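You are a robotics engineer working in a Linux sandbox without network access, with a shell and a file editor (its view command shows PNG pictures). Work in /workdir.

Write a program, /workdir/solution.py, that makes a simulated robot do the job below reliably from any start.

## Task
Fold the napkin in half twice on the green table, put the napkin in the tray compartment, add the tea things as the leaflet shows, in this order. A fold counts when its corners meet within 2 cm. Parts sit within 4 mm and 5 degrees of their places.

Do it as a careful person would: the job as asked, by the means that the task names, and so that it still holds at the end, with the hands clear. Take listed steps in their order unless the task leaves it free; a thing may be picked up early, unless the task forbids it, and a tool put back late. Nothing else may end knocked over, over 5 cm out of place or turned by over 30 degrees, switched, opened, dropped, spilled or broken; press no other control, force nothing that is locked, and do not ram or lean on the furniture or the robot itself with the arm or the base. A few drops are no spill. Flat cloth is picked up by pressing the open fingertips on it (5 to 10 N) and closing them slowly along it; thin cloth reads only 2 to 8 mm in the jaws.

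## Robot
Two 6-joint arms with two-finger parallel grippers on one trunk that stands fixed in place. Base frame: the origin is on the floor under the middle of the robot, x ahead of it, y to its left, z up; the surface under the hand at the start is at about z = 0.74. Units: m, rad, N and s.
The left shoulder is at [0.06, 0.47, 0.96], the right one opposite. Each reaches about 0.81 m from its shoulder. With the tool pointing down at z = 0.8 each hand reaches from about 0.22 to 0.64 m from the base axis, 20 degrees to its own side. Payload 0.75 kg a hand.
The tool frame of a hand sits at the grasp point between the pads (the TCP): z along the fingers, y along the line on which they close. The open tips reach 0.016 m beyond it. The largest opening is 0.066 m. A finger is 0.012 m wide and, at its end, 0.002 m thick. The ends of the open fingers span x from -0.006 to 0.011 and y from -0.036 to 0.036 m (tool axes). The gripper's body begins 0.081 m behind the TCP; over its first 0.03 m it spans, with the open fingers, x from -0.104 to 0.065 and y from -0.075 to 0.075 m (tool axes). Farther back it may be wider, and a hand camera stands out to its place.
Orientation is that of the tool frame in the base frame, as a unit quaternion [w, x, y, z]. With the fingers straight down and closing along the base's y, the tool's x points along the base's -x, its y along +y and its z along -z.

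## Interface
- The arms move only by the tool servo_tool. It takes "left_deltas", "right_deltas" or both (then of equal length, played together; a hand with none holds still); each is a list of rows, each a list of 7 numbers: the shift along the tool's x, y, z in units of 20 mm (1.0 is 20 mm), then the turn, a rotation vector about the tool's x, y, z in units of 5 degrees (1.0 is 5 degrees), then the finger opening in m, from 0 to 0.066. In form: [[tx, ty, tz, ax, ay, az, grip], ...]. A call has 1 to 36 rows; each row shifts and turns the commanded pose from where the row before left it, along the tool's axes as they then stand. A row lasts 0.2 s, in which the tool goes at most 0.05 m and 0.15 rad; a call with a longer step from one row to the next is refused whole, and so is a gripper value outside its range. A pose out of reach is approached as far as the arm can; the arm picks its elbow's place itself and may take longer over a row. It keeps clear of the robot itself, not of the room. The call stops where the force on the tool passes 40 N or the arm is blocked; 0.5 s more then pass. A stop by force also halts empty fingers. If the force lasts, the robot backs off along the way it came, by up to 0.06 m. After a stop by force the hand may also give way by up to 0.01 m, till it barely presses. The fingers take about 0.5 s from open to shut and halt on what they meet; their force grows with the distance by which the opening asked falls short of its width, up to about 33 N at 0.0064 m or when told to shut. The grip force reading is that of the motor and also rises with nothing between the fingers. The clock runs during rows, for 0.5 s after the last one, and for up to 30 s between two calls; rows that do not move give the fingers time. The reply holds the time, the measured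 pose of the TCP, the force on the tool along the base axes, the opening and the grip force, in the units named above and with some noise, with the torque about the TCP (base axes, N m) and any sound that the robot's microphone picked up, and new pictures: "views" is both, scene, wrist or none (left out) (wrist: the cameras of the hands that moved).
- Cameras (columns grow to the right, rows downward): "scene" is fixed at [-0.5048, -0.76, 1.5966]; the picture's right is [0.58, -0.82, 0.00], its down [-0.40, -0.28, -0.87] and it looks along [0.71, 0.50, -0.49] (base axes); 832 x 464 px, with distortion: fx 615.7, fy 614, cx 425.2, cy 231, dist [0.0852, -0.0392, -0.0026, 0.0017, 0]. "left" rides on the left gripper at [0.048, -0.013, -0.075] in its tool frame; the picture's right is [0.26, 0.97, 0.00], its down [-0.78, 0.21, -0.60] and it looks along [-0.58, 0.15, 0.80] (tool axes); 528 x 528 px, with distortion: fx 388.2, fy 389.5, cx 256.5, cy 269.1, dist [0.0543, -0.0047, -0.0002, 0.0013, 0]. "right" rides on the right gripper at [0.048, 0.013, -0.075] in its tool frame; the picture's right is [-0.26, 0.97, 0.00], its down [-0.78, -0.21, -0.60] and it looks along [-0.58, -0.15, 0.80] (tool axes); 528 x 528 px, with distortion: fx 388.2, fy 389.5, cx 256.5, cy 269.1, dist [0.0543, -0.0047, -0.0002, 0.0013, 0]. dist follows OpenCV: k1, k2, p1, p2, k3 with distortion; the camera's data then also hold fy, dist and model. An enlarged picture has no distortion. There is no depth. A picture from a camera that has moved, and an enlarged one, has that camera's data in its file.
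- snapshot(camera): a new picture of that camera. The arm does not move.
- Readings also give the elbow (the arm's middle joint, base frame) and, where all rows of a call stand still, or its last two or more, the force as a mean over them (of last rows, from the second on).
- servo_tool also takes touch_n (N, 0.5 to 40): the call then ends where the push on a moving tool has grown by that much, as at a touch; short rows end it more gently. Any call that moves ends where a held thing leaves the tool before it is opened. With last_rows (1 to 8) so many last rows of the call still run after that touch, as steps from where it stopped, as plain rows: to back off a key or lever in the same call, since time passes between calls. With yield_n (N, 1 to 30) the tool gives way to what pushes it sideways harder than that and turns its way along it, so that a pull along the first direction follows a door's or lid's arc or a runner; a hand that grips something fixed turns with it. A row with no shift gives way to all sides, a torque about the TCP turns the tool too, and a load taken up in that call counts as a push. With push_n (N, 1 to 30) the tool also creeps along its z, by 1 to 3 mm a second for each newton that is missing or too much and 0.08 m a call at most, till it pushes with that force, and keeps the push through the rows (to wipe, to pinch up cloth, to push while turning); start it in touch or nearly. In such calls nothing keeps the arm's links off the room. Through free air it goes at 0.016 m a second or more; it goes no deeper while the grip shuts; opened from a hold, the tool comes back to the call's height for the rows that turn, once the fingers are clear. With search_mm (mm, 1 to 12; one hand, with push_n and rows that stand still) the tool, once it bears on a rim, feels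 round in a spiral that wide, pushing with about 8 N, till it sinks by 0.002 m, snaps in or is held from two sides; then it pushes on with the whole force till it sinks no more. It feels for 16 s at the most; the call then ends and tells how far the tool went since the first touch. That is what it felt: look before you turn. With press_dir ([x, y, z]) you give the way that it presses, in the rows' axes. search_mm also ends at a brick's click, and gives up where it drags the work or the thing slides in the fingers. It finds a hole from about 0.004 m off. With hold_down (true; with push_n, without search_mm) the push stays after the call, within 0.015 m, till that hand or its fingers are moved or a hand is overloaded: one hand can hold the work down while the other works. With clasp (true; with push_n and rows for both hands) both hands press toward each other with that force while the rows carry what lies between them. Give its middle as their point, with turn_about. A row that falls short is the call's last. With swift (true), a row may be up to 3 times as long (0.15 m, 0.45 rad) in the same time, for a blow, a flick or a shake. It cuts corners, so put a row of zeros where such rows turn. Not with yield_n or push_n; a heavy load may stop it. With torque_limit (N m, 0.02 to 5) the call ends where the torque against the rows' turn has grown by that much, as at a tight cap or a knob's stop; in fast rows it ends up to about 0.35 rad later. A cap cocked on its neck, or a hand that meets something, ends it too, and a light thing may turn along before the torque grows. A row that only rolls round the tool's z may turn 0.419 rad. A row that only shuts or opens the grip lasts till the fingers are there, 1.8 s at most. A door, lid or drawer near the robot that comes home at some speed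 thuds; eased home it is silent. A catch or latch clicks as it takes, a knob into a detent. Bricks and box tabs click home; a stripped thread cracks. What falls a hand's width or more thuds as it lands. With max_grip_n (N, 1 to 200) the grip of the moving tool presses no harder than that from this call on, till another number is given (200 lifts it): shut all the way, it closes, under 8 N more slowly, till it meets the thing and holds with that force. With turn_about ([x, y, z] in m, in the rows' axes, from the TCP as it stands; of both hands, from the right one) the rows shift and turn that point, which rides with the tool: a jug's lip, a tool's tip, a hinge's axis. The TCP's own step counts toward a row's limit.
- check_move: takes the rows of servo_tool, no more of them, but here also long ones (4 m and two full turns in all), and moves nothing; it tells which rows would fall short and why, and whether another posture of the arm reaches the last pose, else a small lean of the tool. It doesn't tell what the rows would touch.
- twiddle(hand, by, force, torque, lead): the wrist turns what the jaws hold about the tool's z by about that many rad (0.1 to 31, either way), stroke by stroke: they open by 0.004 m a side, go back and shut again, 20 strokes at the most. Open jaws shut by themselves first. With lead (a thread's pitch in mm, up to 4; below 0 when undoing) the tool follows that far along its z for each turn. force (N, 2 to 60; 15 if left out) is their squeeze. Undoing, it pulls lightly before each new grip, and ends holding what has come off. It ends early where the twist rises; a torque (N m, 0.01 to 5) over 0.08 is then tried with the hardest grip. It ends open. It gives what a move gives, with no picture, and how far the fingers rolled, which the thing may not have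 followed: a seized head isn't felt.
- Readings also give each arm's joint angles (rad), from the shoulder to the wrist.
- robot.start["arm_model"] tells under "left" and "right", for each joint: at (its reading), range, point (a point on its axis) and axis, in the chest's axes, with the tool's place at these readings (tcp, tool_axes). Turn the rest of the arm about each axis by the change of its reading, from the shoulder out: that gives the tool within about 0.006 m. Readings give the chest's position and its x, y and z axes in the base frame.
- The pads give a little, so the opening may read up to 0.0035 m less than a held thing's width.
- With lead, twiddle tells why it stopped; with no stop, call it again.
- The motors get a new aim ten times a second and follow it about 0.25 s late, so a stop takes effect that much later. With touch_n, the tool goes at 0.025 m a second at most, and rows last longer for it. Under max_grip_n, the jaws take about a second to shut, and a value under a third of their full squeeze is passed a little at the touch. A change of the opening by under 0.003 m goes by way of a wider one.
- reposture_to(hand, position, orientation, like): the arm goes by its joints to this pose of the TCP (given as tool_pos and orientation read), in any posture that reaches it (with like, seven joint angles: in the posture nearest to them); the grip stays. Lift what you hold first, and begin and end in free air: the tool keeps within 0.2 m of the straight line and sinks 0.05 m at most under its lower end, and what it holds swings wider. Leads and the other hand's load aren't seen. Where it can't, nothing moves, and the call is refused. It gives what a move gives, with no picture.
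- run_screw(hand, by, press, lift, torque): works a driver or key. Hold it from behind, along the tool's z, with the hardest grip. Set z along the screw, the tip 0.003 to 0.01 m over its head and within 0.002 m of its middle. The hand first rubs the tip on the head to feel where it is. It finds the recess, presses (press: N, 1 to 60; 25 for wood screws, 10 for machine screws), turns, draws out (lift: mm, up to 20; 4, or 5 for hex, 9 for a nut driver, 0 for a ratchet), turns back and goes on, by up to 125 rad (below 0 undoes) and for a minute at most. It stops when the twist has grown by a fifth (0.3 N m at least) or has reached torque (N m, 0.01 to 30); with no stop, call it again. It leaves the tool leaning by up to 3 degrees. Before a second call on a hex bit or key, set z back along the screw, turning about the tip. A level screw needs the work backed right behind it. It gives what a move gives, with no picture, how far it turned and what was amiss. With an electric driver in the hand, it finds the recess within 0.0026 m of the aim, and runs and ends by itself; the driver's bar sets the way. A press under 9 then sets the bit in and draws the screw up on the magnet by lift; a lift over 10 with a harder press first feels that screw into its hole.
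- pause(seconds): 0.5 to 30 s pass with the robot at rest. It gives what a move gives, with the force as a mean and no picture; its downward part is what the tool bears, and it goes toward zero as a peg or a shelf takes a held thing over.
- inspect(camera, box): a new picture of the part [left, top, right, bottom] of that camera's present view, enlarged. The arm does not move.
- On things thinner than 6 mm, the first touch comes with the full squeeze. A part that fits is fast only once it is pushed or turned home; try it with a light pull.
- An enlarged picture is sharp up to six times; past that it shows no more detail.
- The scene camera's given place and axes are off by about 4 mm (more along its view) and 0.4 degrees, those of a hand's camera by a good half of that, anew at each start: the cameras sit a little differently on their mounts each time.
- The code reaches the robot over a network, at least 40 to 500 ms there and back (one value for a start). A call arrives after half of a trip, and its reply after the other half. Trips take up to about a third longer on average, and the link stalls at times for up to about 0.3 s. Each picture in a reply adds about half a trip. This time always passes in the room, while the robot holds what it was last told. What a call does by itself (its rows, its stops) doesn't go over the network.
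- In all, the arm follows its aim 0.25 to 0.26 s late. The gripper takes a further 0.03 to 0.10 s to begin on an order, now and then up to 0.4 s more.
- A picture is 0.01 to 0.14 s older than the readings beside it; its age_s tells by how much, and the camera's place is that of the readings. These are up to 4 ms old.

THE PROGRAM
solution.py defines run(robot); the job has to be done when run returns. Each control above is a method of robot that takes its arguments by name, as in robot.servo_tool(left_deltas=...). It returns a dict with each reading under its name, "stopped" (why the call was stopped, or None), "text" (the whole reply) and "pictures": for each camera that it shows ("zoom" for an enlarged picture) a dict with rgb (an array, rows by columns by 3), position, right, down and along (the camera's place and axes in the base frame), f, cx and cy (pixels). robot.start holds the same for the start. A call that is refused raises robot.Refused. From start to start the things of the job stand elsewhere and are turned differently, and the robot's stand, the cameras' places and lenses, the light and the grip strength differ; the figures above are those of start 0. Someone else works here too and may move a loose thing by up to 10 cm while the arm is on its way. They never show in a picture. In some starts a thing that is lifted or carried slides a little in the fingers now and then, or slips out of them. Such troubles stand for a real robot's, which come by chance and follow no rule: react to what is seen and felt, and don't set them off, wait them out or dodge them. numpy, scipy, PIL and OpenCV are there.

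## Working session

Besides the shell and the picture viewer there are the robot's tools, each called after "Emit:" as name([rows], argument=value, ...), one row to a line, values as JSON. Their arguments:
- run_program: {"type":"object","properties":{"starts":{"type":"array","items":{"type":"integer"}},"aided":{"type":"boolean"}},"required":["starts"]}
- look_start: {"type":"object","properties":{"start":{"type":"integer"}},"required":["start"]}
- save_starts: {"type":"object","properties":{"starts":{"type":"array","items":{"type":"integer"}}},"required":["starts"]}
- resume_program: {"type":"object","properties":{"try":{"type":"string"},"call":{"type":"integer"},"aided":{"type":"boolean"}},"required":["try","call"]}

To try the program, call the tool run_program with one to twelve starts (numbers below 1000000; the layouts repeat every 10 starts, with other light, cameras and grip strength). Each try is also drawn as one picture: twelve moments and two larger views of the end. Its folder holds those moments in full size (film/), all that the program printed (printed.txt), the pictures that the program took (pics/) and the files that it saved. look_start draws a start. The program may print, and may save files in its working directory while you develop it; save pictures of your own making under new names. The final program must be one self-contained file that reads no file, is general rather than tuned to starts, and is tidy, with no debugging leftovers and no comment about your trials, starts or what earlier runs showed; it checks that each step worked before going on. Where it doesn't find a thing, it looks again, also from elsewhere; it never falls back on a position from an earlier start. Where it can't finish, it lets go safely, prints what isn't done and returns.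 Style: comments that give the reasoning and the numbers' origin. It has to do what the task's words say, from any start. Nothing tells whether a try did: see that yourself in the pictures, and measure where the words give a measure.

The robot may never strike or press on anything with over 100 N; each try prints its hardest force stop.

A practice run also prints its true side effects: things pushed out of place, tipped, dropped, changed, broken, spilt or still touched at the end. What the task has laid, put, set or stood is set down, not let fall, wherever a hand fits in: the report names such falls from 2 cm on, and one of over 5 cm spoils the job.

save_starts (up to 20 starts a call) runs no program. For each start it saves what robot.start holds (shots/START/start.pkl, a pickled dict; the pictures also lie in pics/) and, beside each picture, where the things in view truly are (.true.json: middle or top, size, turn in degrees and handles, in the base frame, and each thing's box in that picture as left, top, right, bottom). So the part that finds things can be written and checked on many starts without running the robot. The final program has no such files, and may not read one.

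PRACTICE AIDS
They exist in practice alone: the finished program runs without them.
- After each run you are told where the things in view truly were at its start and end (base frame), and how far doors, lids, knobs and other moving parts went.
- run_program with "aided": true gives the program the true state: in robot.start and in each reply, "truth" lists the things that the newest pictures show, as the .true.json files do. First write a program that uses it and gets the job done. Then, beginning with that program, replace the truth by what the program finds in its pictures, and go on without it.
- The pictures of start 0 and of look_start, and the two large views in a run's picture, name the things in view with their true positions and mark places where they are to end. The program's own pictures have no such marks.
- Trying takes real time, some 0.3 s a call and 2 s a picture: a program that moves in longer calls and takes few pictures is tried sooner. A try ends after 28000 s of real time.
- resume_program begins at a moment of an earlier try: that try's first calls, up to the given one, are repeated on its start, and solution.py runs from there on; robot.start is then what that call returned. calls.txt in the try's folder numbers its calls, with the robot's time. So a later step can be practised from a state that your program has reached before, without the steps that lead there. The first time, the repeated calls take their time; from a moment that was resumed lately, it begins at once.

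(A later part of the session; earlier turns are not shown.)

```bash
cd /workdir; cat dev/src/c_calib.py dev/src/d_see.py dev/src/e_tray.py
```

```text
# ---------------------------------------------------------------- calibration
#
# The hands are read up to 6 degrees off, which is centimetres on the table. The fruit slices
# printed on the flat napkin are seen from several postures, and the arms' errors, the cameras'
# errors, the table's height and the slices' places are fitted together.

# Outline of a finger as its hand's camera sees it, measured from pictures: three lines in tool
# axes, y counted from the jaw's face. They are the outer edge, the tip and the inner edge.
FINGER_EDGES = 1e-3 * np.array([[[12.1, 11.5, -4.5], [8.05, 2.9, 15.5]],
                                [[8.05, 0.0, 15.5], [-1.6, 0.0, 15.6]],
                                [[-1.6, 0.0, 15.6], [-10.6, 2.5, -9.4]]])

# Postures for the left hand (mirrored for the right): the TCP's x and y from the napkin's
# middle, its height, then heading, lean and roll. Every joint has to vary to be told apart.
CALIBRATION_POSES = [(-0.17, 0.13, 0.25, -45, 0, 0), (-0.06, 0.14, 0.20, -50, -18, 0),
                     (0.04, 0.19, 0.17, -115, 0, 0), (-0.06, 0.15, 0.14, -60, 24, 0),
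                     (-0.18, 0.13, 0.14, -10, 0, -15), (-0.20, 0.25, 0.16, -62, 5, 12)]


def find_slices(view, middle, half):
    """Round coloured spots on a bright ground: rows of x, y, z, radius and two hue numbers."""
    grid = Grid(middle, half, 0.001)
    image, seen = view.from_above(grid)
    image = cv2.GaussianBlur(image, (0, 0), 0.8)
    # Closing with a square wider than any slice (5 cm) leaves the cloth's own colour.
    ground = cv2.morphologyEx(image, cv2.MORPH_CLOSE, np.ones((61, 61), np.uint8))
    tint = image / np.maximum(ground, 1)
    spots = ((tint.min(2) < 0.74) | ~seen).astype(np.uint8)
    spots = cv2.morphologyEx(spots, cv2.MORPH_CLOSE, grid.disc(0.005))  # across the white spokes
    found = []
    for contour in cv2.findContours(spots, cv2.RETR_LIST, cv2.CHAIN_APPROX_NONE)[0]:
        hull = cv2.convexHull(contour)
        m = cv2.moments(hull)
        radius = np.sqrt(m["m00"] / np.pi)
        if not 12 < radius < 32 or radius < 0.88 * cv2.minEnclosingCircle(hull)[1]:
            continue
        cell = np.array([m["m10"], m["m01"]]) / m["m00"]
        ring = np.array([along(a)[:2] for a in range(0, 360, 6)])
        rings = (cell + ring * np.array([0.5 * radius, 0.7 * radius, radius + 4])[:, None, None])
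        colours = cv2.remap(image, rings.astype(np.float32), None, cv2.INTER_LINEAR)
        white = np.median(colours[2], 0)
        colour = colours[:2].mean((0, 1)) / np.maximum(white, 1)
        whole = np.percentile(colours[2].min(1), 3) > 0.7 * white.min()
        if whole and white.min() > 0.65 * white.max() and colour.max() > 0.7 and np.ptp(colour) > 0.15:
            found.append(np.r_[grid.point(cell), radius * grid.step, np.diff(colour), white])
    return np.reshape(found, (-1, 9))


def finger_shift(arm, view):
    """How far the camera is off its mount, from the outline of the wide open fingers."""
    shares = np.linspace(0.15, 0.85, 8)[:, None]
    points, tangents = [], []
    for side in (1, -1):
        for a, b in (FINGER_EDGES + [0, OPEN / 2, 0]) * [1, side, 1]:
            points += list(a + shares * (b - a))
            tangents += [side * (b - a)] * len(shares)
    points, tangents = np.array(points), np.array(tangents)
    grey = np.sqrt(cv2.GaussianBlur(view.rgb.max(2), (0, 0), 0.8))
    place, axes = arm.mount(view, 0 * arm.errors)
    shift = np.zeros(3)
    for reach in (30, 12, 4):    # pixels; a millimetre is four of them
        pixels, normals = view.normals(points, tangents, (place + shift, axes))
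        line = pixels[:, None] + normals[:, None] * np.arange(-reach, reach, 0.5)[:, None]
        rise = np.gradient(view.sample(line, grey if reach > 4 else grey ** 2), axis=1)
        edges = line[np.arange(len(line)), rise.argmax(1)]
        shift = best_fit(lambda s: ((view.project(points, (place + s, axes)) - edges) * normals).sum(1),
                         shift, 0.5)
    return shift


def match_slices(views, middle, within):
    """Give the slices of all views common numbers; returns their places and the sightings."""
    known, sightings = [], []
    for view in views:
        numbers, slices = [], find_slices(view, middle, 0.3)
        for spot in slices:
            # Slices of one colour and size lie 15 cm apart, well beyond any error of the arms.
            like = [k for k, other in enumerate(known) if norm(other[:2] - spot[:2]) < within
                    and abs(other[3] - spot[3]) < 0.004 and norm(other[4:6] - spot[4:6]) < 0.17]
            if not like:
                like = [len(known)]
                known.append(spot)
            numbers.append(min(like, key=lambda k: norm(known[k][:2] - spot[:2])))
        sightings.append((view, np.array(numbers, int), slices))
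    counts = np.bincount(np.concatenate([s[1] for s in sightings]), minlength=len(known))
    often = counts >= 3
    renumber = np.cumsum(often) - 1
    return (np.reshape(known, (-1, 9))[often, :2],
            [(view, renumber[n[often[n]]], view.project(s[often[n], :3]), s[often[n], 6:])
             for view, n, s in sightings if often[n].sum() >= 3])


def fit_errors(rig, views, middle, within, shifts):
    """Fit all errors to the views. Returns the slices' middle and the worst view's misfit (px)."""
    places, sightings = match_slices(views, at_height(middle, rig.table), within)
    if any(sum(s[0].camera == name for s in sightings) < 4 for name in rig.arms):
        return middle, np.inf
    n = len(Arm.SPREAD)
    spread = np.r_[Arm.SPREAD, Arm.SPREAD, [0.005] * 3, [0.007] * 3, 0.02]
    prior = np.r_[np.zeros(2 * n + 6), 0.74]
    for k, name in enumerate(rig.arms):
        prior[k * n + 10:k * n + 13], spread[k * n + 10:k * n + 13] = shifts[name], 0.0005

    def misfits(x):
        points = np.c_[x[len(prior):].reshape(-1, 2), np.full(len(places), x[len(prior) - 1])]
        errors = {"left": x[:n], "right": x[n:2 * n], "scene": x[2 * n:2 * n + 6]}
        for view, numbers, pixels, _ in sightings:
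            e = errors[view.camera]
            if view.camera == "scene":
                pose = view.read[0] + e[:3], turn(e[3:]) @ view.read[1]
            else:
                pose = rig.arms[view.camera].camera_pose(view, e)
            yield (view.project(points[numbers], pose) - pixels).ravel()

    x = np.r_[rig.left.errors, rig.right.errors, rig.scene_errors, rig.table, places.ravel()]
    x = best_fit(lambda x: np.concatenate(list(misfits(x))), x, 2.0, 5,
                 np.r_[prior, places.ravel()], np.r_[spread, np.ones(places.size)])
    rig.left.errors, rig.right.errors, rig.scene_errors = x[:n], x[n:2 * n], x[2 * n:2 * n + 6]
    rig.table = x[len(prior) - 1]
    for view in views + [rig.scene]:
        rig.locate(view)
    rig.whites = {name: np.concatenate([s[3] for s in sightings if s[0].camera == name] + [np.zeros((0, 3))])
                  for name in ("left", "right", "scene")}
    worst = max(np.median(np.abs(m)) for m in misfits(x))
    return at_height(x[len(prior):].reshape(-1, 2).mean(0), rig.table), worst


def find_print(rig):
    """The rough middle of the flat napkin, from whichever camera shows enough of its print."""
    for heading in (-50, -20, -80):
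        rig.move({arm: [(np.array([0.29, 0.2 * SIDE[name], rig.table + 0.29]),
                         attitude(heading * SIDE[name]))] for name, arm in rig.arms.items()},
                 speed=0.2, grip=OPEN, rest=1)
        for camera in ("right", "left", "scene"):
            slices = find_slices(rig.look(camera), [0.55, 0, rig.table], 0.5)
            if len(slices) >= 8:
                near = np.linalg.norm(slices[:, :3] - np.median(slices[:, :3], 0), axis=1) < 0.25
                return (slices[near, :3].min(0) + slices[near, :3].max(0)) / 2
    raise Trouble("no flat napkin was found")


def calibrate(rig):
    """Calibrate arms and cameras on the flat napkin; returns its middle."""
    for _ in range(3):
        middle, views = find_print(rig), []
        for x, y, z, heading, lean, roll in CALIBRATION_POSES:
            goals = {}
            for name, arm in rig.arms.items():
                side = SIDE[name]
                axes = attitude(side * heading, lean) @ turn([np.radians(side * roll), 0, 0])
                position = middle + [x, side * y, z]
                for _ in range(20):
                    if arm.reaches(position, axes):
                        goals[arm] = [(position, axes)]
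                        break
                    position = position - 0.015 * along(arm.outward(position))
            rig.move(goals, speed=0.2, rest=2)
            views += [rig.look(arm.name) for arm in goals]
        rig.park()
        views.append(rig.look("scene", middle))
        shifts = {name: np.median([finger_shift(arm, v) for v in views if v.camera == name], 0)
                  for name, arm in rig.arms.items()}
        # The second round finds the slices anew, in pictures that are now laid out truly.
        for within in (0.065, 0.012):
            middle, worst = fit_errors(rig, views, middle, within, shifts)
        # A view that fits worse than this means that the napkin was moved meanwhile.
        if worst < 3.0:
            for name, whites in rig.whites.items():
                if len(whites):
                    rig.white[name] = np.median(whites / whites.mean(1)[:, None], 0).astype(np.float32)
            return middle
        for arm in rig.arms.values():
            arm.errors = 0 * arm.errors
        rig.scene_errors, rig.table = np.zeros(6), 0.74
    raise Trouble("the cameras could not be calibrated on the napkin")




# ---------------------------------------------------------------- seeing round things
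#
# A colour is told by its hue, (log red/green, log blue/green) after white balance on the
# napkin, which shade and exposure hardly change. The hues were measured in pictures.

HUES = {"grey": (0.0, 0.0), "table": (-0.19, -0.09), "pink": (0.20, 0.06), "gold": (0.13, -0.49),
        "yellow": (0.10, -0.74), "lime": (-0.32, -0.56), "green": (-0.62, -0.24), "wood": (0.27, -0.42)}

# Tones: weights on log red, green and blue whose sum falls on the way out across an outline.
# Glossy things mirror what is round them, so on most outlines any change of colour counts.
GREEN, DARK, ANY = (-0.8, 0.8, 0), (-0.3, -0.3, -0.3), (0, 0, 0)

# How far a rough pose may be off along x, y, z (m) and about them (rad).
STANDING = [0.01, 0.01, 0.001, 1e-4, 1e-4, 1e-4]
UPRIGHT = [0.01, 0.01, 0.01, 1e-4, 1e-4, 1e-4]
LOOSE = [0.004, 0.004, 0.004, 0.06, 0.06, 1e-4]
FALLEN = [0.02, 0.02, 0.004, 0.05, 0.05, 0.3]


def coloured(view, names):
    """1 for the pixels whose nearest hue is one of those named, else 0."""
    if names in ("dark", "bright"):
        dark = view.logs[..., 1] < np.percentile(view.logs[::4, ::4, 1], 70) - 0.6
        return np.float32(dark == (names == "dark"))
    if view.hues is None:
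        hue = view.logs[..., ::2] - view.logs[..., 1:2]
        view.hues = np.argmin([((hue - np.float32(h)) ** 2).sum(2) for h in HUES.values()], 0)
    return np.float32([name in names.split() for name in HUES])[view.hues]


def ring(count):
    angles = 2 * np.pi * (np.arange(count) + 0.5) / count
    return np.c_[np.cos(angles), np.sin(angles), np.zeros(count)]


class Shape:
    """A round thing, given in mm from the middle of its foot.

    drums: (radius or both radii, bottom, top, tone) of its parts; those with a tone show an
    outline. circles: (radius, height, tone) of lines seen from above. patches: (inner and outer
    radius, height, hues) of level rings by which it is recognised standing. grips: the (height,
    width) where the pads hold it, standing and fallen. fallen: its tilt and hues then.
    sure: a share of fitting outline midway between its own and that of things that look alike."""

    def __init__(self, drums, circles, patches=(), grips=((0, 0),), fallen=None, sure=0.55):
        self.drums = [(np.ones(2) * r / 1e3, np.array([a, b]) / 1e3, tone) for r, a, b, tone in drums]
        self.circles = [(r / 1e3, z / 1e3, tone) for r, z, tone in circles]
        self.patches = [(a / 1e3, b / 1e3, z / 1e3, hues) for a, b, z, hues in patches]
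        self.grips, self.fallen, self.sure = np.array(grips) / 1e3, fallen, sure
        self.radius, self.height = (max(np.max(part[k]) for part in self.drums + self.circles) for k in (0, 1))

    def points(self, pose):
        """For each drum, points round both its edges."""
        edges = [np.concatenate([r * ring(16) + z * UP for r, z in zip(*drum[:2])]) for drum in self.drums]
        return pose[0] + np.array(edges) @ pose[1].T

    def hides(self, points, eye, margin):
        """Which points the shape, grown by the margin, hides from the eye; all in its own frame."""
        way = points[:, None] + unit(eye - points)[:, None] * np.geomspace(5e-4, 0.2, 70)[:, None]
        off_axis, z = np.hypot(way[..., 0], way[..., 1]), way[..., 2]
        hidden = np.zeros(len(points), bool)
        for radii, ends, _ in self.drums:
            inside = (off_axis < np.interp(z, ends, radii) + margin) & (z > ends[0] - margin) & (z < ends[1] + margin)
            hidden |= inside.any(1)
        return hidden

    def outline(self, eye):
        """Points of the lines seen from the eye; for each the way along, a way out and the tone."""
        lines, around = [], ring(48)
        for radius, z, tone in self.circles:
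            lines.append((radius * around + z * UP, np.cross(UP, around), around, tone))
        for radii, ends, tone in self.drums:
            if tone is None:
                continue
            # An edge belongs to the outline where either the wall shows or the end, but not both.
            reach = np.polyval(np.polyfit(ends, radii, 1), eye[2])  # the wall's radius, were it at eye level
            facing = around @ eye > reach
            for radius, z, end_shows in zip(radii, ends, (eye[2] < ends[0], eye[2] > ends[1])):
                edge = around[facing != end_shows]
                lines.append((radius * edge + z * UP, np.cross(UP, edge), edge, tone))
            if abs(reach) < norm(eye[:2]):
                heights = np.arange(ends[0] + 0.003, ends[1] - 0.002, 0.004)[:, None]
                for side in (1, -1):
                    out = along(bearing(eye) + side * np.degrees(np.arccos(reach / norm(eye[:2]))))
                    lines.append((np.interp(heights, ends, radii) * out + heights * UP, UP, out, tone))
        columns = np.array([np.concatenate([line[k] + 0 * line[0] for line in lines]) for k in range(4)])
        return columns[:, ~self.hides(columns[0], eye, -0.0004)]


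def find_edges(view, pixels, normals, tones, reach):
    """Along each normal, the place within reach (px) where the tone falls most, and by how much."""
    steps = np.arange(-reach - 2, reach + 2.1, 0.5)
    line = pixels[:, None] + normals[:, None] * steps[:, None]
    logs, clear = view.sample(line, view.logs), view.sample(line, view.clear) > 0.99
    change = logs[:, :-6] - logs[:, 6:] + logs[:, 2:-4] - logs[:, 4:-2]
    size = np.linalg.norm(change - 0.75 * change.mean(2, keepdims=True), axis=2)  # hue counts more than light
    fall = np.where(tones.any(1)[:, None], (change * tones[:, None]).sum(2), size) * clear[:, :-6] * clear[:, 6:]
    # Of two falls that are both plain, the one nearer to the expected place is the likelier.
    best = 1 + (np.tanh(fall / 0.6) * (1 - 0.3 * (steps[3:-3] / reach) ** 2))[:, 1:-1].argmax(1)
    rows = np.arange(len(line))
    for _ in range(3):
        best = np.clip(best + fall[rows[:, None], best[:, None] + [-1, 0, 1]].argmax(1) - 1, 1, fall.shape[1] - 2)
    a, b, c = (fall[rows, best + k] for k in (-1, 0, 1))
    offset = steps[3 + best] + 0.5 * np.clip((c - a) / np.maximum(4 * b - 2 * a - 2 * c, 1e-6), -1, 1)
    return pixels + normals * offset[:, None], b, clear[:, len(steps) // 2 + np.arange(-4, 5)].all(1)


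def fit_shape(view, shape, pose, spread, others=(), reach=0.008):
    """Fit the outline to the picture, from a rough pose (foot, axes) that may be off by spread.

    others are (shape, pose) of things that may hide it. Returns the pose, the share of the
    outline that could show, and the share of that which does."""
    x = np.zeros(6)

    def posed(x):
        axes = turn(x[3:]) @ pose[1]
        return pose[0] + x[:3] + shape.grips[0, 0] * (pose[1] - axes)[:, 2], axes

    scale = view.focal[0] / norm(pose[0] + pose[1][:, 2] * shape.height - view.place)  # px per m
    for width in np.maximum(np.round(scale * reach * np.array([1, 0.5, 0.25, 0.12])), 3):
        foot, axes = posed(x)
        points, runs, outs, tones = shape.outline((view.place - foot) @ axes)
        placed = foot + points @ axes.T
        pixels, normals = view.normals(placed, runs @ axes.T)
        normals *= np.sign(((view.project(placed + 1e-3 * outs @ axes.T) - pixels) * normals).sum(1))[:, None]
        edges, falls, shown = find_edges(view, pixels, normals, tones, width)
        for other, (p, r) in others:
            shown &= ~other.hides((placed - p) @ r, (view.place - p) @ r, 0.002)
        good = shown & (falls > 0.09)
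        if good.sum() < 10:
            return pose, shown.mean(), 0.0

        def misfit(x):
            foot, axes = posed(x)
            return ((view.project(foot + points[good] @ axes.T) - edges[good]) * normals[good]).sum(1)

        # Neighbouring points err alike, so each counts as if it were 3 pixels uncertain.
        x = best_fit(lambda x: misfit(x) / 3, x, 0.2, 3, np.zeros(6), spread)
    fitting = np.abs(misfit(x)) < max(1.2, 0.0005 * scale)
    view.dbg = (edges[good], fitting, points[good], outs[good], normals[good], tones[good])
    return posed(x), shown.mean(), fitting.sum() / shown.sum()


# The tea things and the tray's recesses, measured in close pictures.
SHAPES = {
    "beaker": Shape([(30, 2, 90, ANY)], [(26.5, 90, ANY)],
                    [(27, 30, 90, "pink"), (8, 23, 90, "grey")], [(72, 60), (52, 60)], (90, "pink")),
    "strainer": Shape([(29, 49.5, 65, ANY), ((21, 23.5), 1, 50, ANY)], [(24.5, 65.5, DARK)],
                      [(0, 22, 65, "dark"), (25.5, 28.5, 65, "bright"), (25.5, 28.5, 65, "grey")],
                      [(61, 58), (57, 58)], (81, "grey"), 0.45),
    "panda lid": Shape([(30, 7.5, 10, ANY), (23, 0, 7.5, None), (12, 16, 39, None)], [],
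                       [(17, 28, 9, "pink"), (0, 9, 27, "grey")], [(28, 24), (9, 60)], (130, "pink"), 0.75),
    "caddy": Shape([(25, 47.5, 62.5, ANY), (24.5, 1, 48, GREEN)], [],
                   [(0, 12, 63, "gold wood"), (16, 23, 63, "gold wood")], [(52, 50), (36, 49)],
                   (90, "green lime gold"), 0.45),
    "sugar pot": Shape([(24, 2, 52, ANY)], [(20.5, 52, ANY)],
                       [(21, 24, 52, "yellow gold"), (0, 17, 52, "grey")], [(41, 48), (32, 48)],
                       (90, "yellow gold")),
    "sugar lid": Shape([(24, 5.5, 8, ANY), (19, 0, 5.5, None), (8.7, 23, 26, ANY), (5, 8, 30, None)], [],
                       [(12, 22, 8, "yellow gold"), (0, 6, 25, "lime green")], [(26, 17), (7, 48)],
                       (130, "yellow gold")),
    "left recess": Shape([(30.7, 0, 24, None)], [(30.7, 24, DARK)]),
    "middle recess": Shape([(25.8, 0, 24, None)], [(25.8, 24, DARK)]),
    "right recess": Shape([(24.8, 0, 24, None)], [(24.8, 24, DARK)]),
}


def peaks(grid, score, least):
    """The places of a score's three highest peaks, as far as they pass least."""
    for _ in range(3):
        _, best, _, cell = cv2.minMaxLoc(score)
        if best > least:
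            yield grid.point(cell)
        cv2.circle(score, cell, round(0.025 / grid.step), 0, -1)


def guess_standing(view, shape, middle):
    """Rough poses in which the shape may stand on the level of this point, going by its colours."""
    grid = Grid(middle, 0.34, 0.002)
    radii = grid.step * np.hypot(*np.mgrid[-20:21, -20:21])
    score = 1.0
    for inner, outer, height, hues in shape.patches:
        kernel = np.float32((radii >= inner) & (radii <= outer))
        shown = view.sample(view.project(grid.points() + height * UP), coloured(view, hues) * view.clear)
        score = score * cv2.filter2D(shown, -1, kernel / kernel.sum(), borderType=cv2.BORDER_CONSTANT)
    return [(place, np.eye(3)) for place in peaks(grid, cv2.GaussianBlur(score, (0, 0), 0.7), 0.15)]


def guess_fallen(view, shape, middle):
    """The same for lying on its side, turned any way, or upside down."""
    tilt, hues = shape.fallen
    grid = Grid(middle + 0.025 * UP, 0.34, 0.002)  # every thing lies about 5 cm high and wide
    shown = view.sample(view.project(grid.points()), coloured(view, hues) * view.clear)
    for place in peaks(grid, cv2.GaussianBlur(shown, (0, 0), 8) - cv2.GaussianBlur(shown, (0, 0), 20), 0.3):
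        for heading, angle in [(heading, tilt) for heading in range(0, 360, 20)] + [(0, 179)]:
            axes = turn(UP * np.radians(heading)) @ turn([0, np.radians(angle), 0])
            points = np.concatenate(shape.points((0, axes)))
            yield at_height(place - (points.min(0) + points.max(0)) / 2, middle[2] - points[:, 2].min()), axes


def find_shape(shape, sights, guess=guess_standing):
    """The pose that the sights (view, a point on the level searched) bear out best, or None."""
    spread, reach = (STANDING, 0.005) if guess is guess_standing else (FALLEN, 0.012)
    found = []
    for view, middle in sights:
        for rough in guess(view, shape, middle):
            pose, shown, fit = fit_shape(view, shape, rough, spread, reach=reach)
            NOTE2(pose, view.n, shown, fit)
            found.append((fit * min(1, shown / 0.6), pose))  # a small part of an outline fits too easily
    found = [(fit, pose) for fit, pose in found if fit > shape.sure]
    support = [fit + sum(f for f, other in found if norm(other[0] - pose[0]) < 0.012) for fit, pose in found]
    return found[np.argmax(support)][1] if found else None


def refit(view, shape, pose, spread, others=()):
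    """Like fit_shape, for a thing that is mostly where it is expected but may be 15 mm off."""
    fits = [fit_shape(view, shape, pose, spread, others, reach) for reach in (0.003, 0.008, 0.016)]
    return fits[np.argmax([fit[2] - 0.03 * k for k, fit in enumerate(fits)])]


def find_face(view, pose):
    """The panda lid's pose with its x axis where the panda looks, going by its ears and eyes."""
    marks = 1e-3 * np.array([(0, y, 35) for y in (-10, -8, -6, 6, 8, 10)] + [(10.8, y, 28.5) for y in (-4.6, 4.6)])
    head = pose[0] + 0.027 * pose[1][:, 2]
    light = cv2.GaussianBlur(view.rgb[..., 0], (0, 0), 0.001 * view.focal[0] / norm(head - view.place))
    axes = np.array([pose[1] @ turn(UP * np.radians(angle)) for angle in range(360)])
    points = pose[0] + marks @ axes.transpose(0, 2, 1)
    shades = view.sample(view.project(points), light)
    # The ears stand up and always show; the eyes only do on the camera's side of the head.
    shown = ((unit(points - head) @ unit(view.place - head)) > 0.1) | (marks[:, 0] == 0)
    return pose[0], axes[((0.6 * np.median(shades) - shades) * shown).sum(1).argmax()]


# ---------------------------------------------------------------- the tray

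TRAY_SIZE = np.array([0.34, 0.25])
TRAY_RIM, TRAY_FLOOR = 0.024, 0.006      # heights above the table
# Places from the tray's middle, x toward the recesses, measured in pictures from above.
COMPARTMENT, COMPARTMENT_SIDE = (-0.048, 0.0), 0.23
RECESSES = {"left recess": (0.118, 0.085), "middle recess": (0.118, 0.0), "right recess": (0.118, -0.08)}


class Tray:
    """The tray's middle on the table, its heading, and the view that showed it there."""

    def __init__(self, middle, heading, view):
        self.middle, self.heading, self.view = middle, heading, view

    def point(self, place, height=0.0):
        return self.middle + place[0] * along(self.heading) + place[1] * along(self.heading + 90) + height * UP

    def place(self, points):
        return (points - self.middle) @ np.array([along(self.heading), along(self.heading + 90)]).T

    def distance(self, points):
        """How far points lie outside the tray, seen from above; below 0 inside."""
        return (np.abs(self.place(points)) - TRAY_SIZE / 2).max(-1)


def largest_patch(mask):
    """The outline of the largest connected patch, as cells; None if there is none to speak of."""
    contours = cv2.findContours(mask.astype(np.uint8), cv2.RETR_EXTERNAL, cv2.CHAIN_APPROX_NONE)[0]
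    return max((c[:, 0] for c in contours if cv2.contourArea(c) > 500), key=cv2.contourArea, default=None)


def find_tray(rig, before=None):
    """Look for the tray with the right hand, from elsewhere each time it isn't seen whole."""
    arm = rig.right
    sweep = [at_height(arm.shoulder + 0.43 * along(angle), rig.table) for angle in (20, 0, 45, -20)]
    around = before.middle if before else sweep.pop(0)
    for heading in (10, -15, 35, 10, -15, 35):
        rig.go({arm: [arm.stretched(around - 0.12 * along(heading) + 0.265 * UP, attitude(heading, -10))]},
               speed=0.2, grip=OPEN, rest=2)
        view = rig.look(arm.name)
        grid = Grid(around + TRAY_RIM * UP, 0.4, 0.002)
        pixels = view.project(grid.points())
        patch = largest_patch(view.sample(pixels, coloured(view, "wood")) > 0.5)
        if patch is None:
            around = sweep.pop(0) if sweep else around
            continue
        cell, size, angle = cv2.minAreaRect(patch)
        around = at_height(grid.point(cell), rig.table)
        if np.abs(np.sort(size)[::-1] * grid.step - TRAY_SIZE).max() < 0.02:
            # The empty recesses lie in shade, which tells the tray's two ends apart.
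            def shade(tray):
                rims = np.array([tray.point(place, TRAY_RIM) for place in RECESSES.values()])[:, None]
                inner, outer = (view.sample(view.project(rims + r * ring(24)), view.logs) for r in (0.021, 0.038))
                return np.median(outer - inner)
            heading = angle + 90 * (size[0] < size[1])
            both = [Tray(around, wrap(heading + back), view) for back in (0, 180)]
            return min(both, key=lambda t: abs(wrap(t.heading - before.heading)) if before else -shade(t))
    raise Trouble("the tray was not found")
```

```bash
cd /workdir; cat dev/src/g_tea.py dev/src/h_run.py
```

```text
# ---------------------------------------------------------------- the tea things
#
# Only the right hand reaches the tray. What it can't reach, the left hand first sets down
# between the arms. A thing is put down with the lean of the hand with which it was taken.

# In the leaflet's order: what each thing goes into, how deep, and the radius that has to enter.
LEAFLET = {"beaker": ("left recess", 0.018, 0.030), "strainer": ("beaker", 0.05, 0.0225),
           "panda lid": ("strainer", 0.007, 0.0237), "caddy": ("middle recess", 0.018, 0.025),
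           "sugar pot": ("right recess", 0.018, 0.024), "sugar lid": ("sugar pot", 0.0055, 0.02)}
PAD = np.array([0.0025, 0.0, 0.005])     # midway between the pads' middles, in tool axes
# Room kept in travel beside things, over the table and over things. The arm strays by up to
# 8 mm, and a thing may slide 15 mm down the pads before it leaves them.
BESIDE, LOW, ABOVE = 0.014, 0.017, 0.025
# Where the left hand looks over its side from (mirrored for the right): x and y from its
# shoulder, and heading. Each was chosen to show the most that the fingers hide in those before.
LOOKOUTS = [(0.3, -0.2, 0), (0.3, -0.1, -75), (0.35, -0.05, -15), (0.3, -0.35, -15), (0.45, -0.2, -105)]

# The arm, its tool's axes for taking a thing, and the (cost, axes) with which it can put it down.
Plan = namedtuple("Plan", "arm take puts")


@lru_cache
def hand_points(opening):
    """Points all over the hand, in tool axes."""
    solids = [(FINGER + [0, opening / 2, 0]) * [1, side, 1] for side in (1, -1)] + [box_corners(*b) for b in HAND]
    lines = [np.linspace(a, b, 2 + int(norm(b - a) / 0.02)) for corners in solids for a, b in combinations(corners, 2)]
    return np.unique(np.concatenate(lines), axis=0)


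def opening_for(width):
    return min(width + 0.018, OPEN)


def holding(hold, axes, foot, up=UP):
    """The tool's pose, turned from axes as little as may be, that puts the held thing so."""
    hinge = np.cross(axes @ hold[1][:, 2], up)
    axes = turn(unit(hinge) * np.arcsin(norm(hinge))) @ axes
    return foot - axes @ hold[0], axes


def backed(pose, by=0.05):
    """The pose drawn back along the fingers, from where the camera shows what they will take."""
    return pose[0] - by * pose[1][:, 2], pose[1]


def wrist_turn(arm, pose):
    """By how many degrees the hand is turned from facing outward."""
    return wrap(bearing(pose[1][:, 1]) - 90 - arm.outward(pose[0]))


class TeaSet:
    """Keeps track of the tray and the tea things, and moves the things."""

    def __init__(self, rig, tray, middle):
        self.rig, self.tray = rig, tray
        self.middle = middle     # a place on the table that both hands reach
        self.things = {}         # the pose of each thing as last seen
        self.done = []
        self.name = None         # the thing whose turn it is
        self.arm = None          # the arm whose fingers are round it
        self.hold = None         # its pose in that tool's frame while it is held

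    # ---- where things are, and where they belong

    def missing(self):
        return [name for name in LEAFLET if name not in self.done]

    def seat(self, name):
        """Where a thing's foot belongs."""
        holder, depth, _ = LEAFLET[name]
        if holder in RECESSES:
            return self.tray.point(RECESSES[holder], TRAY_RIM - depth)
        return self.things[holder][0] + (SHAPES[holder].height - depth) * UP

    def twist(self, axes):
        """By how many degrees the thing has to turn from these axes: the panda faces the compartment."""
        return wrap(self.tray.heading + 180 - bearing(axes[:, 0])) if self.name == "panda lid" else 0.0

    def sits(self):
        """Whether the thing is in its place, within the task's limits less the error of seeing."""
        foot, own = self.things[self.name]
        off = foot - self.seat(self.name)
        NOTE("sits", off, np.degrees(own[:2, 2]).round(1), self.twist(own))
        return norm(off[:2]) < 0.0035 and off[2] < 0.005 and max(np.degrees(norm(own[:, 2] - UP)),
                                                                 abs(self.twist(own))) < 3.5

    def fallen(self):
        return int(self.things[self.name][1][2, 2] < 0.7)

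    def gaps(self, points):
        """For the tray, the napkin and each other thing: how far the points are beside and above it."""
        yield self.tray.distance(points), points[..., 2] - self.rig.table - TRAY_RIM
        solids = [self.tray.point(COMPARTMENT, 0.035) + 0.1 * ring(4)]
        for name in self.things.keys() - {self.name}:
            solids += list(SHAPES[name].points(self.things[name]))
        for solid in solids:
            beside, radii = (np.hypot(*(p - solid.mean(0)).T[:2]).T for p in (points, solid))
            yield beside - radii.max(), points[..., 2] - solid[:, 2].max()

    def room(self, points):
        return min(np.maximum(*gap).min() for gap in self.gaps(points))

    def free_place(self, around):
        """A place on the table near this one, with room for a thing and the fingers."""
        places = [around + [x, y, 0] for x in (0, 0.03, 0.06) for y in np.arange(-0.06, 0.07, 0.02)]
        return max(places, key=lambda p: min(self.room(p[None]), 0.075) - 0.3 * norm(p - around))

    # ---- looking

    def others(self, name):
        """The (shape, pose) of all that may hide a thing or a recess."""
        poses = {other: (self.tray.point(place), np.eye(3)) for other, place in RECESSES.items()}
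        return [(SHAPES[other], pose) for other, pose in {**poses, **self.things}.items() if other != name]

    def to_lookout(self, arm, number=0):
        """Go to a lookout; returns the middle of what it shows."""
        (x, y, heading), side = LOOKOUTS[number], SIDE[arm.name]
        place = at_height(arm.shoulder + [x, side * y, 0], self.rig.table)
        if norm(arm.pose()[0] - place - 0.3 * UP) > 0.02:
            self.travel(arm, (place + 0.3 * UP, attitude(side * heading, -15)))
        return place + 0.15 * along(side * heading)

    def survey(self):
        """Find all things that aren't yet in their places, from as many lookouts as it takes."""
        missing, sights = self.missing(), []
        for arm in self.rig.arms.values():
            self.to_lookout(self.rig.other(arm))
            for number in range(len(LOOKOUTS)):
                middle = self.to_lookout(arm, number)
                sights.append((self.rig.look(arm.name), middle))
                for name in list(missing):
                    pose = find_shape(SHAPES[name], sights[-1:])
                    if pose and self.tray.distance(pose[0]) > 0:
                        self.things[name] = find_face(sights[-1][0], pose) if name == "panda lid" else pose
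                        missing.remove(name)
                NOTE("survey", missing)
                # A later thing that stays hidden is kept clear of where it was last seen.
                if not missing or self.name not in missing and len(sights) >= 3:
                    return
        # Having slipped from a hand, it may stand on the tray or lie anywhere.
        raised = [(view, at_height(middle, z)) for view, middle in sights if view.camera == "right"
                  for z in (self.seat(self.name)[2], self.rig.table + TRAY_RIM, self.rig.table + TRAY_FLOOR + 0.003)]
        pose = find_shape(SHAPES[self.name], raised) or find_shape(SHAPES[self.name], sights + raised, guess_fallen)
        NOTE("second pass", pose and (pose[0], pose[1][:, 2]))
        if not pose:
            raise Trouble(f"the {self.name} was not found")
        self.things[self.name] = pose

    def measure(self, view, name, pose, spread):
        """Where exactly a close view shows a thing or recess that should have this pose."""
        found, shown, fit = refit(view, SHAPES[name], pose, spread, self.others(name))
        NOTE("measure", name, found[0] - pose[0], np.degrees(found[1][:2, 2]).round(1), shown, fit)
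        if shown < 0.2 or fit < max(0.45, 0.18 / shown):
            raise Trouble(f"the {name} was not where it had been seen")
        return find_face(view, found) if name == "panda lid" else found

    def check_hold(self, view):
        """Look how the thing sits in the jaws now; it may have slid."""
        p, r = self.arm.pose()
        expected = p + r @ self.hold[0], r @ self.hold[1]
        pose, shown, fit = refit(view, SHAPES[self.name], expected, LOOSE)
        NOTE("hold", (pose[0] - expected[0]) @ r, np.degrees(turn_of(pose[1] @ expected[1].T) @ r).round(1), shown, fit)
        foot, own = self.things[self.name] = pose if fit > 0.4 else expected
        self.hold = (foot - p) @ r, r.T @ own

    def check_tray(self):
        """Look whether the tray has been moved, along with what is in it."""
        for arm in self.rig.arms.values():
            self.to_lookout(arm)
        tray = find_tray(self.rig, self.tray)
        if max(norm(tray.point(place) - self.tray.point(place)) for place in RECESSES.values()) > 0.01:
            self.tray = tray
            for name in self.done:
                self.things[name] = self.seat(name), self.things[name][1]

    def check_all(self):
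        """Look over the full tray. If the topmost things are still in place, so are those under them."""
        arm, axes = self.rig.right, attitude(self.tray.heading)
        self.travel(arm, arm.stretched(self.tray.point((-0.1, 0.02), 0.24), axes))
        view = self.rig.look(arm.name)
        for name in ("panda lid", "caddy", "sugar lid"):
            pose, shown, fit = refit(view, SHAPES[name], self.things[name], STANDING, self.others(name))
            NOTE("last", name, pose[0] - self.things[name][0], shown, fit)
            if shown > 0.3 and (fit < 0.35 or norm(pose[0] - self.things[name][0]) > 0.012):
                self.done.remove(name)

    # ---- planning

    def hindrance(self, arm, grip, axes, width):
        """How awkward it is to have the pads there: the mm of room lacking round the hand,
        plus 0.1 for each degree of lean and 0.04 for each degree that the wrist is turned."""
        position = grip - axes @ PAD
        # Lifting takes some reach, and a stretched elbow reads its friction as a large force.
        if not all(arm.reaches(position + spare, axes) for spare in (0.02 * along(arm.outward(grip)), 0.08 * UP)):
            return np.inf
        hand = position + hand_points(opening_for(width)) @ axes.T
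        if hand[:, 2].min() < self.rig.table + 0.002:
            return np.inf
        return (max(0, 12 - 1e3 * self.room(hand)) + 0.1 * np.degrees(norm(axes[:, 2] + UP))
                + 0.04 * abs(wrist_turn(arm, (grip, axes))))

    def best_put(self, plan, place):
        """The plan's cheapest (cost, axes) for putting; each degree that the thing ends askew costs 0.2."""
        def askew(axes):
            own = axes @ plan.take.T @ self.things[self.name][1]
            # A thing that stays lying is easiest to stand up with its top toward the shoulder.
            return self.twist(own) if own[2, 2] > 0.5 else wrap(bearing(-own[:, 2]) - plan.arm.outward(place))

        return min(((cost + 0.2 * abs(askew(axes)), axes) for cost, axes in plan.puts), key=lambda put: put[0])

    def plan(self, arm, place, righting=0):
        """The best Plan to bring the thing to the place, righted by so many degrees; None if none."""
        shape, (foot, own) = SHAPES[self.name], self.things[self.name]
        height, width = shape.grips[self.fallen()]
        topple = turn(unit(np.cross(UP, own[:, 2])) * np.radians(righting))
        end = place + (height * (topple.T @ own)[2, 2] - shape.points((0, topple.T @ own))[..., 2].min()) * UP
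        if self.fallen():        # the jaws have to close across it
            takes, leans = bearing(own[:, 2]) + np.array([-15, 0, 15, 165, 180, 195]), range(-35, 61, 5)
        else:
            takes, leans = arm.outward(foot) + np.arange(-90, 91, 15), range(5, 56, 5)
        headings = arm.outward(place) + np.arange(-90, 91, 15)
        headings += wrap(takes[0] + self.twist(own) - headings[0], 15)
        best, least = None, np.inf
        for lean in sorted(leans, key=abs):
            if least < 0.2 * abs(lean):
                break
            puts = [(self.hindrance(arm, end, attitude(h, lean), width), attitude(h, lean)) for h in headings]
            for heading in takes:
                plan = Plan(arm, topple @ attitude(heading, lean), puts)
                cost = self.hindrance(arm, foot + height * own[:, 2], plan.take, width) + self.best_put(plan, place)[0]
                if cost < least:
                    best, least = plan, cost
        NOTE("plan", arm.name, self.name, least, best and [(round(bearing(a[:, 1]) - 90), round(np.degrees(np.arccos(-a[2, 2])))) for a in (best.take, self.best_put(best, place)[1])])
        return best

    def way(self, arm, goal):
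        """Poses up to the goal that keep clear of everything. A held thing stays low and rather
        goes round others than over them: should it slip, it then comes to no harm."""
        start, points = arm.pose(), hand_points(arm.width if self.hold else OPEN)
        if self.hold:
            points = np.concatenate([points, *SHAPES[self.name].points(self.hold)])
        # The hand turns by way of facing outward, even if that is longer: the wrist has a stop.
        swing = np.radians(np.diff([arm.outward(pose[0]) + wrist_turn(arm, pose) for pose in (start, goal)])) * UP
        end = goal[0], turn(-swing) @ goal[1]
        count = max(steps_between(start, end, 0.022 if self.hold else 0.036, 0.11), int(norm(swing) / 0.11))
        steps, shares = np.arange(count + 1), np.linspace(0, 1, count + 1)
        line = start[0] + shares[:, None] * (goal[0] - start[0])
        if self.hold:
            line[1:-1, 2] = line[:, 2].min()
        axes = np.array([turn(share * swing) @ between(start, end, share)[1] for share in shares])
        points = points @ axes.transpose(0, 2, 1)
        margins = np.minimum(BESIDE, 0.002 + 0.006 * np.minimum(steps, count - steps))[:, None]  # slow at the ends
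        aside, ways = np.cross(UP, unit(at_height(goal[0] - start[0], 0))), []
        for bends in product((0, -0.05, 0.05, -0.1, 0.1), repeat=2):
            way = line + np.interp(shares, [0, 0.25, 0.75, 1], [0, *bends, 0])[:, None] * aside
            swept = way[:, None] + points
            lifts = [((ABOVE - above) * (beside < margins)).max(1) for beside, above in self.gaps(swept)]
            needed = way[:, 2] + np.max(lifts + [self.rig.table + LOW - swept[..., 2].min(1)], 0)
            # A height is reached a step before it is needed, climbing 35 mm a step.
            way[:, 2] = (needed - 0.035 * np.maximum(np.abs(steps - steps[:, None]) - 1, 0)).max(1)
            length = np.linalg.norm(np.diff([start[0], *way, goal[0]], axis=0), axis=1).sum()
            ways.append((length + 3 * way[:, 2].mean(), list(zip(way, axes))))
        ways = [way for _, way in sorted(ways, key=lambda way: way[0])]
        way = next((way for way in ways if all(arm.reaches(*pose) for pose in way[2:-2:2])), ways[0])
        return [pose for pose in way if min(norm(pose[0] - start[0]), norm(pose[0] - goal[0])) > 1e-6] + [goal]

    # ---- moving

    def travel(self, arm, goal):
        if self.hold:
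            self.carry(self.way(arm, goal), 0.12)
        else:
            self.rig.go({arm: self.way(arm, goal)}, speed=0.22, grip=OPEN, rest=1)

    def carry(self, path, speed):
        width = self.arm.width
        if self.rig.go({self.arm: path}, speed, "left the tool", rest=1) or self.arm.width < width - 0.007:
            self.hold = None
            raise Trouble(f"the {self.name} slipped from the hand")

    def take(self, plan):
        """Look at the thing from close by, and grip it."""
        rig, (arm, axes, _) = self.rig, plan
        height, width = SHAPES[self.name].grips[self.fallen()]

        def grip():
            foot, own = self.things[self.name]
            return foot + height * own[:, 2] - axes @ PAD, axes

        self.to_lookout(rig.other(arm))
        self.travel(arm, backed(grip()))
        pose = self.things[self.name]
        spread = FALLEN if self.fallen() else STANDING if self.tray.distance(pose[0]) > 0 else LOOSE
        foot, own = self.things[self.name] = self.measure(rig.look(arm.name), self.name, pose, spread)
        rig.fingers([arm], opening_for(width), rows=2, rest=0, poses={arm: backed(grip(), 0.04)})
        self.arm = arm
        rig.go({arm: [grip()]}, speed=0.05, rest=1)
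        if norm(arm.pose()[0] - grip()[0]) < 0.009:  # else a finger has landed on something
            rig.trim({arm: grip()}, 0.0016, 1)
            rig.fingers([arm], width - 0.009, rows=3)
        NOTE("gripped", arm.width, arm.squeeze, arm.pose()[0] - grip()[0])
        if abs(arm.width + 0.0015 - width) > 0.003:  # the pads give by about 1.5 mm
            raise Trouble(f"the {self.name} could not be gripped")
        p, r = arm.pose()
        self.hold = (foot - p) @ r - [0, (grip()[0] - p) @ r[:, 1], 0], r.T @ own  # the jaws centre it

    def release(self):
        """Open the jaws and draw the hand back."""
        arm, self.arm, self.hold = self.arm, None, None
        arm.push = 0.0
        self.rig.fingers([arm], opening_for(arm.width + 0.002), rows=3, rest=1, poses={arm: arm.pose()})
        self.rig.go({arm: [backed(arm.pose())]}, speed=0.07, rest=1)

    def lower(self, path):
        """Go down the path slowly, and press until the thing bears; returns where its foot is."""
        self.rig.move({self.arm: path}, speed=0.02, free=False)
        self.rig.press([self.arm], 6)  # enough to overcome the joints' friction
        p, r = self.arm.pose()
        self.things[self.name] = p + r @ self.hold[0], holding(self.hold, r, p)[1] @ self.hold[1]
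        return self.things[self.name][0]

    def set_down(self, place, axes):
        """Stand the held thing on the table."""
        def over(height):
            lowest = SHAPES[self.name].points((axes @ self.hold[0], axes @ self.hold[1]))[..., 2].min()
            return at_height(place - axes @ PAD, place[2] + height - lowest), axes

        self.travel(self.arm, over(LOW))
        self.check_hold(self.rig.look(self.arm.name))
        foot = self.lower([over(0.001)])
        NOTE("set", foot - place)
        foot[2] = place[2]
        self.release()

    def hand_over(self):
        """Set the thing down between the arms. A fallen one is righted by 80 degrees, which is what
        the table leaves the hand, and from where it tips onto its foot; failing that it is turned."""
        fallen = self.fallen()
        for righting, arm in product((80, 0) if fallen else (0,), self.rig.arms.values()):
            place = self.free_place(self.middle + [0, 0.1 * fallen * SIDE[arm.name], 0])
            plan = self.plan(arm, place, righting)
            if plan:
                self.take(plan)
                self.set_down(place, self.best_put(plan, place)[1])
                return self.survey() if fallen else None
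        raise Trouble(f"the {self.name} is out of reach")

    def insert(self, axes, beyond):
        """Put the held thing into its holder; returns whether it went in.

        The play is under a millimetre, less than the arm's accuracy. So the thing comes tilted
        and too far by beyond: its near edge dips in, which centres it sideways. It is drawn back till
        that edge meets the wall, and only then stood upright."""
        rig, arm, name, shape = self.rig, self.arm, self.name, SHAPES[self.name]
        holder, depth, radius = LEAFLET[name]
        axes = turn(UP * np.radians(np.clip(self.twist(axes @ self.hold[1]), -8, 8))) @ axes
        ahead, aside = unit(at_height(-axes[:, 0], 0)), axes[:, 1]

        def station(forward, height, tilt, across=0.0):
            foot = self.seat(name) + forward * ahead + across * aside + max(depth + height, -0.002) * UP
            return holding(self.hold, axes, foot, turn(-aside * np.radians(tilt)) @ UP)

        def merit(pose):
            points = np.concatenate([hand_points(arm.width), *shape.points(self.hold)])
            room = min(self.room(pose[0] + points @ pose[1].T), 0.008)
            return arm.reaches(*pose) + room - 0.01 * norm(pose[0] - arm.pose()[0])

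        # The held thing hides the holder, except from beside it, with the holder's mouth
        # 8 mm to the camera's side of the fingers.
        p, r = station(0, ABOVE, 9)
        forward = (0.008 - (self.seat(name) + depth * UP - p) @ r[:, 0]) / -(ahead @ r[:, 0])
        self.travel(arm, max((station(forward, ABOVE, 9, side * (2 * shape.radius + 0.01)) for side in (-1, 1)), key=merit))
        view = rig.look(arm.name)
        self.check_hold(view)
        foot = self.seat(name) - (SHAPES[holder].height - depth) * UP
        found = self.measure(view, holder, (foot, np.eye(3)), STANDING)
        if holder in RECESSES:
            self.tray.middle = self.tray.middle + at_height(found[0] - foot, 0)
        else:
            self.things[holder] = found
        # The strainer has play enough, and a lid's brim allows no more than 7 degrees.
        tilt = 0 if depth > 0.03 else 9 if depth > 0.01 else 7
        beyond *= bool(tilt)
        over = station(beyond, radius * np.sin(np.radians(tilt)) + 0.007, tilt)
        self.carry([station(beyond, 0.02, tilt), over], 0.08)
        rig.trim({arm: over}, 0.0013, 2)
        NOTE("over", arm.pose()[0] - over[0])
        WATCH2(rig, name, self.seat(name), "over")
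        entry = [station(beyond, -0.004, tilt), station(-1.3 * beyond, -0.0045, tilt), station(-beyond / 2, -0.01, 0)]
        if holder == "strainer":  # it slides 3 mm each way in the beaker, so its lid draws it to the middle
            self.things[holder] = self.seat(holder), found[1]
        foot = self.lower(entry + [station(0, -depth, 0)])
        NOTE("in", foot - self.seat(name), arm.force)
        if (foot - self.seat(name))[2] < max(0.0035, depth / 2):
            return True
        rig.press([arm], 0)
        return False

    def put_in(self, plan):
        """Put the thing in its place, and look how it sits."""
        self.take(plan)
        axes = self.best_put(plan, self.seat(self.name))[1]
        if not any(self.insert(axes, beyond) for beyond in (0.003, 0.002, 0.005)):
            raise Trouble(f"the {self.name} would not go into its place")
        self.release()
        # What has sunk in deep can't be tilted; a lid can.
        spread = UPRIGHT if LEAFLET[self.name][1] > 0.01 else LOOSE
        self.things[self.name] = self.measure(self.rig.look(plan.arm.name), self.name, self.things[self.name], spread)
        WATCH2(self.rig, self.name, self.seat(self.name), "end")

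    def let_go(self):
        """Free the hand; what it holds is stood on the table."""
        if self.hold:
            place, (p, axes) = self.free_place(self.middle), self.arm.pose()
            swing = self.arm.outward(place) + 90 - bearing(axes[:, 1])
            self.set_down(place, holding(self.hold, turn(UP * np.radians(swing)) @ axes, p)[1])
        elif self.arm:
            self.release()

    def add(self, name):
        """Bring one thing to its place, looking at everything anew after whatever goes wrong."""
        self.name = name
        for attempts_left in range(4, -1, -1):
            try:
                self.survey()
                for _ in range(6):
                    if self.sits():
                        return self.done.append(name)
                    plan = not self.fallen() and self.plan(self.rig.right, self.seat(name))
                    self.put_in(plan) if plan else self.hand_over()
                raise Trouble(f"the {name} would not sit right")
            except Trouble as trouble:
                NOTE("TROUBLE", trouble)
                self.let_go()
                if not attempts_left:
                    raise
                self.check_tray()


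# ---------------------------------------------------------------- the job

def clear_hands(rig, tea):
    """Set down whatever is held, and take the hands away."""
    if tea:
        tea.let_go()
        tea.name = None
        for arm in rig.arms.values():
            tea.to_lookout(arm)
        return
    poses = {arm: arm.pose() for arm in rig.arms.values()}
    pinching = {arm: pose for arm, pose in poses.items() if arm.grip < 0.01}
    rig.press(poses, 0)
    if pinching:                 # the fingertips come down to the level of the tray's rim
        rig.move({arm: [(at_height(p, min(p[2], rig.table + 0.042)), r)] for arm, (p, r) in pinching.items()}, 0.05)
        rig.fingers(pinching, 0.02, max_grip_n=200)
    rig.go({arm: [arm.stretched(at_height(p, max(p[2], rig.table + 0.1)) + [0, 0.1 * SIDE[arm.name] * k, 0.07 * k], r)
                  for k in (0, 1)] for arm, (p, r) in poses.items()})
    rig.park()


def run(robot):
    rig, tea = Rig(robot), None
    steps = ["fold the napkin twice", "put the napkin in the tray"]
    try:
        cloth = fold_napkin(rig, calibrate(rig))
        steps.pop(0)
        # Where the napkin was folded, the table is then free, and both hands reach it.
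        tea = TeaSet(rig, stow_napkin(rig, cloth), np.array([cloth.middle[0] - 0.03, 0, rig.table]))
        steps.pop(0)
        for name in LEAFLET:
            tea.add(name)
        tea.check_all()
        for name in tea.missing():
            tea.add(name)
        print("The napkin is folded and in the tray, and so are the tea things.")
    except (Trouble, robot.Refused) as why:
        steps += [f"add the {name}" for name in (tea.missing() if tea else LEAFLET)]
        print(f"Stopped: {why}. Not done: {', '.join(steps) or 'the last look'}.")
    try:
        clear_hands(rig, tea)
    except (Trouble, robot.Refused) as why:
        print(f"The hands could not be taken away: {why}.")
```

```bash
cd /workdir; cut -c1-260 runs/064_start68/log.txt | tail -50; sed -n 70,95p runs/064_start68/calls.txt | cut -c1-200
```

```text
[68 134s]  TRUE [0.4563 0.05   0.7405] top 0.762 d01,02,03,12,13,23 [10. 10. 13.  3.  3.  5.] [[-1, 8], [1, -2], [-2, -2], [3, -4]]
[68 134s] CKPT n68
[68 134s] cloth [ 0.3885 -0.0152  0.7418] -1.776 0.1733 0.157 0.9159 2
[73 146s] ST look  459,46,1 | 455,58,1 | 457,48,0 | 454,48,0 =12
[73 146s] corners [0.4537 0.0561 0.7418] [0.4584 0.0475 0.7418] 0.0098
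[76 152s] tray TRUE [0.4563 0.05   0.7405] top 0.762 d01,02,03,12,13,23 [10. 10. 13.  3.  3.  5.] [[-1, 8], [1, -2], [-2, -2], [3, -4]]
[76 152s] CKPT n76
[78 156s] edge 0.0045
[78 156s] match right 0.875 [0.002  0.0002 0.    ]
[83 163s] STOPPED stopped in row 4 (right hand): the held thing left the tool; the commanded pose is now the measured one
[87 169s] pinch [(0.0022, 9.9)]
[88 176s] down 0.0022 9.7
[92 183s] tray TRUE [ 0.4788 -0.2313  0.7475] top 0.779 d01,02,03,12,13,23 [ 9. 11. 22. 11. 15. 25.] [[-4, 7], [0, -1], [-11, -2], [14, -5]]
[92 183s] CKPT n92
[92 183s] stowed [-0.0028  0.0033  0.    ] 13.5538 0.1445 0.1368 0.8977 2
[96 190s] ST look  493,-236,6 | 475,-224,8 | 479,-232,7 | 468,-233,9 =25
[96 190s] corners [ 0.4743 -0.2265  0.7478] [ 0.4991 -0.2542  0.7478] 0.0372
[101 199s] ST a 41.0 495,-236,11 | 477,-223,6 | 481,-231,6 | 469,-232,6 =26
[103 201s] ST b 11.2 491,-241,18 | 489,-236,6 | 486,-238,6 | 479,-242,6 =17
[109 210s] ST look  490,-234,19 | 487,-231,11 | 486,-239,9 | 475,-236,7 =19
[109 210s] corners [ 0.49   -0.2326  0.7478] [ 0.5235 -0.2899  0.7478] 0.0664
[115 221s] ST a 65.9 492,-235,14 | 489,-236,6 | 486,-240,6 | 475,-236,6 =18
[117 224s] ST b 12.6 508,-262,14 | 504,-257,6 | 498,-260,6 | 473,-232,6 =46
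[123 229s] ST look  503,-250,17 | 500,-246,7 | 496,-255,10 | 472,-231,6 =37
[123 229s] corners [ 0.4723 -0.2324  0.7478] [ 0.5347 -0.2497  0.7478] 0.0648
[129 243s] ST a 65.8 351,-335,17 | 352,-328,7 | 345,-335,10 | 337,-305,9 =34
[131 245s] ST b 13.8 351,-335,18 | 352,-328,7 | 345,-335,10 | 337,-305,9 =34
[135 250s] Traceback (most recent call last):
  File "solution.py", line 1894, in run
    try: main(REC)
         ~~~~^^^^^
  File "solution.py", line 1948, in main
    c=fold_napkin(rig,m); stow_napkin(rig,c)
                          ~~~~~~~~~~~^^^^^^^
  File "solution.py", line 1328, in stow_napkin
    square_corners(rig, cloth)
    ~~~~~~~~~~~~~~^^^^^^^^^^^^
  File "solution.py", line 1233, in square_corners
    rig.go({arm: [arm.stretched(over, attitude(heading + side, 10), TOE)]}, grip=OPEN, rest=2)
    ~~~~~~^^^^^^^^^^^^^^^^^^^^^^^^^^^^^^^^^^^^^^^^^^^^^^^^^^^^^^^^^^^^^^^^^^^^^^^^^^^^^^^^^^^^
  File "solution.py", line 401, in go
    stopped = self.move(paths, speed, **options)
  File "solution.py", line 374, in move
    ends = {a: a.command_for(*between(last[a], goals[a], k / count)) for a in paths}
               ~~~~~~~~~~~~~^^^^^^^^^^^^^^^^^^^^^^^^^^^^^^^^^^^^^^^^
  File "solution.py", line 325, in command_for
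    raise Trouble(f"the {self.name} arm would run into a joint's end")
<run_path>.Trouble: the right arm would run into a joint's end

[135 250s] real time 1088.6304326057434 cpu 17.134413619
70 142.3 s servo_tool
71 142.6 s snapshot
72 146.3 s servo_tool
73 146.5 s snapshot
74 147.7 s servo_tool
75 151.8 s servo_tool
76 152.0 s snapshot
77 155.7 s servo_tool
78 155.9 s snapshot
79 157.7 s servo_tool
80 159.0 s servo_tool
81 160.1 s servo_tool
82 161.6 s servo_tool
83 163.3 s servo_tool
84 164.8 s servo_tool
85 165.9 s servo_tool
86 167.7 s servo_tool
87 169.4 s servo_tool
88 176.0 s servo_tool
89 178.3 s servo_tool
90 180.7 s servo_tool
91 182.8 s servo_tool
92 183.0 s snapshot
93 186.2 s servo_tool
94 186.4 s snapshot
95 190.0 s servo_tool
```

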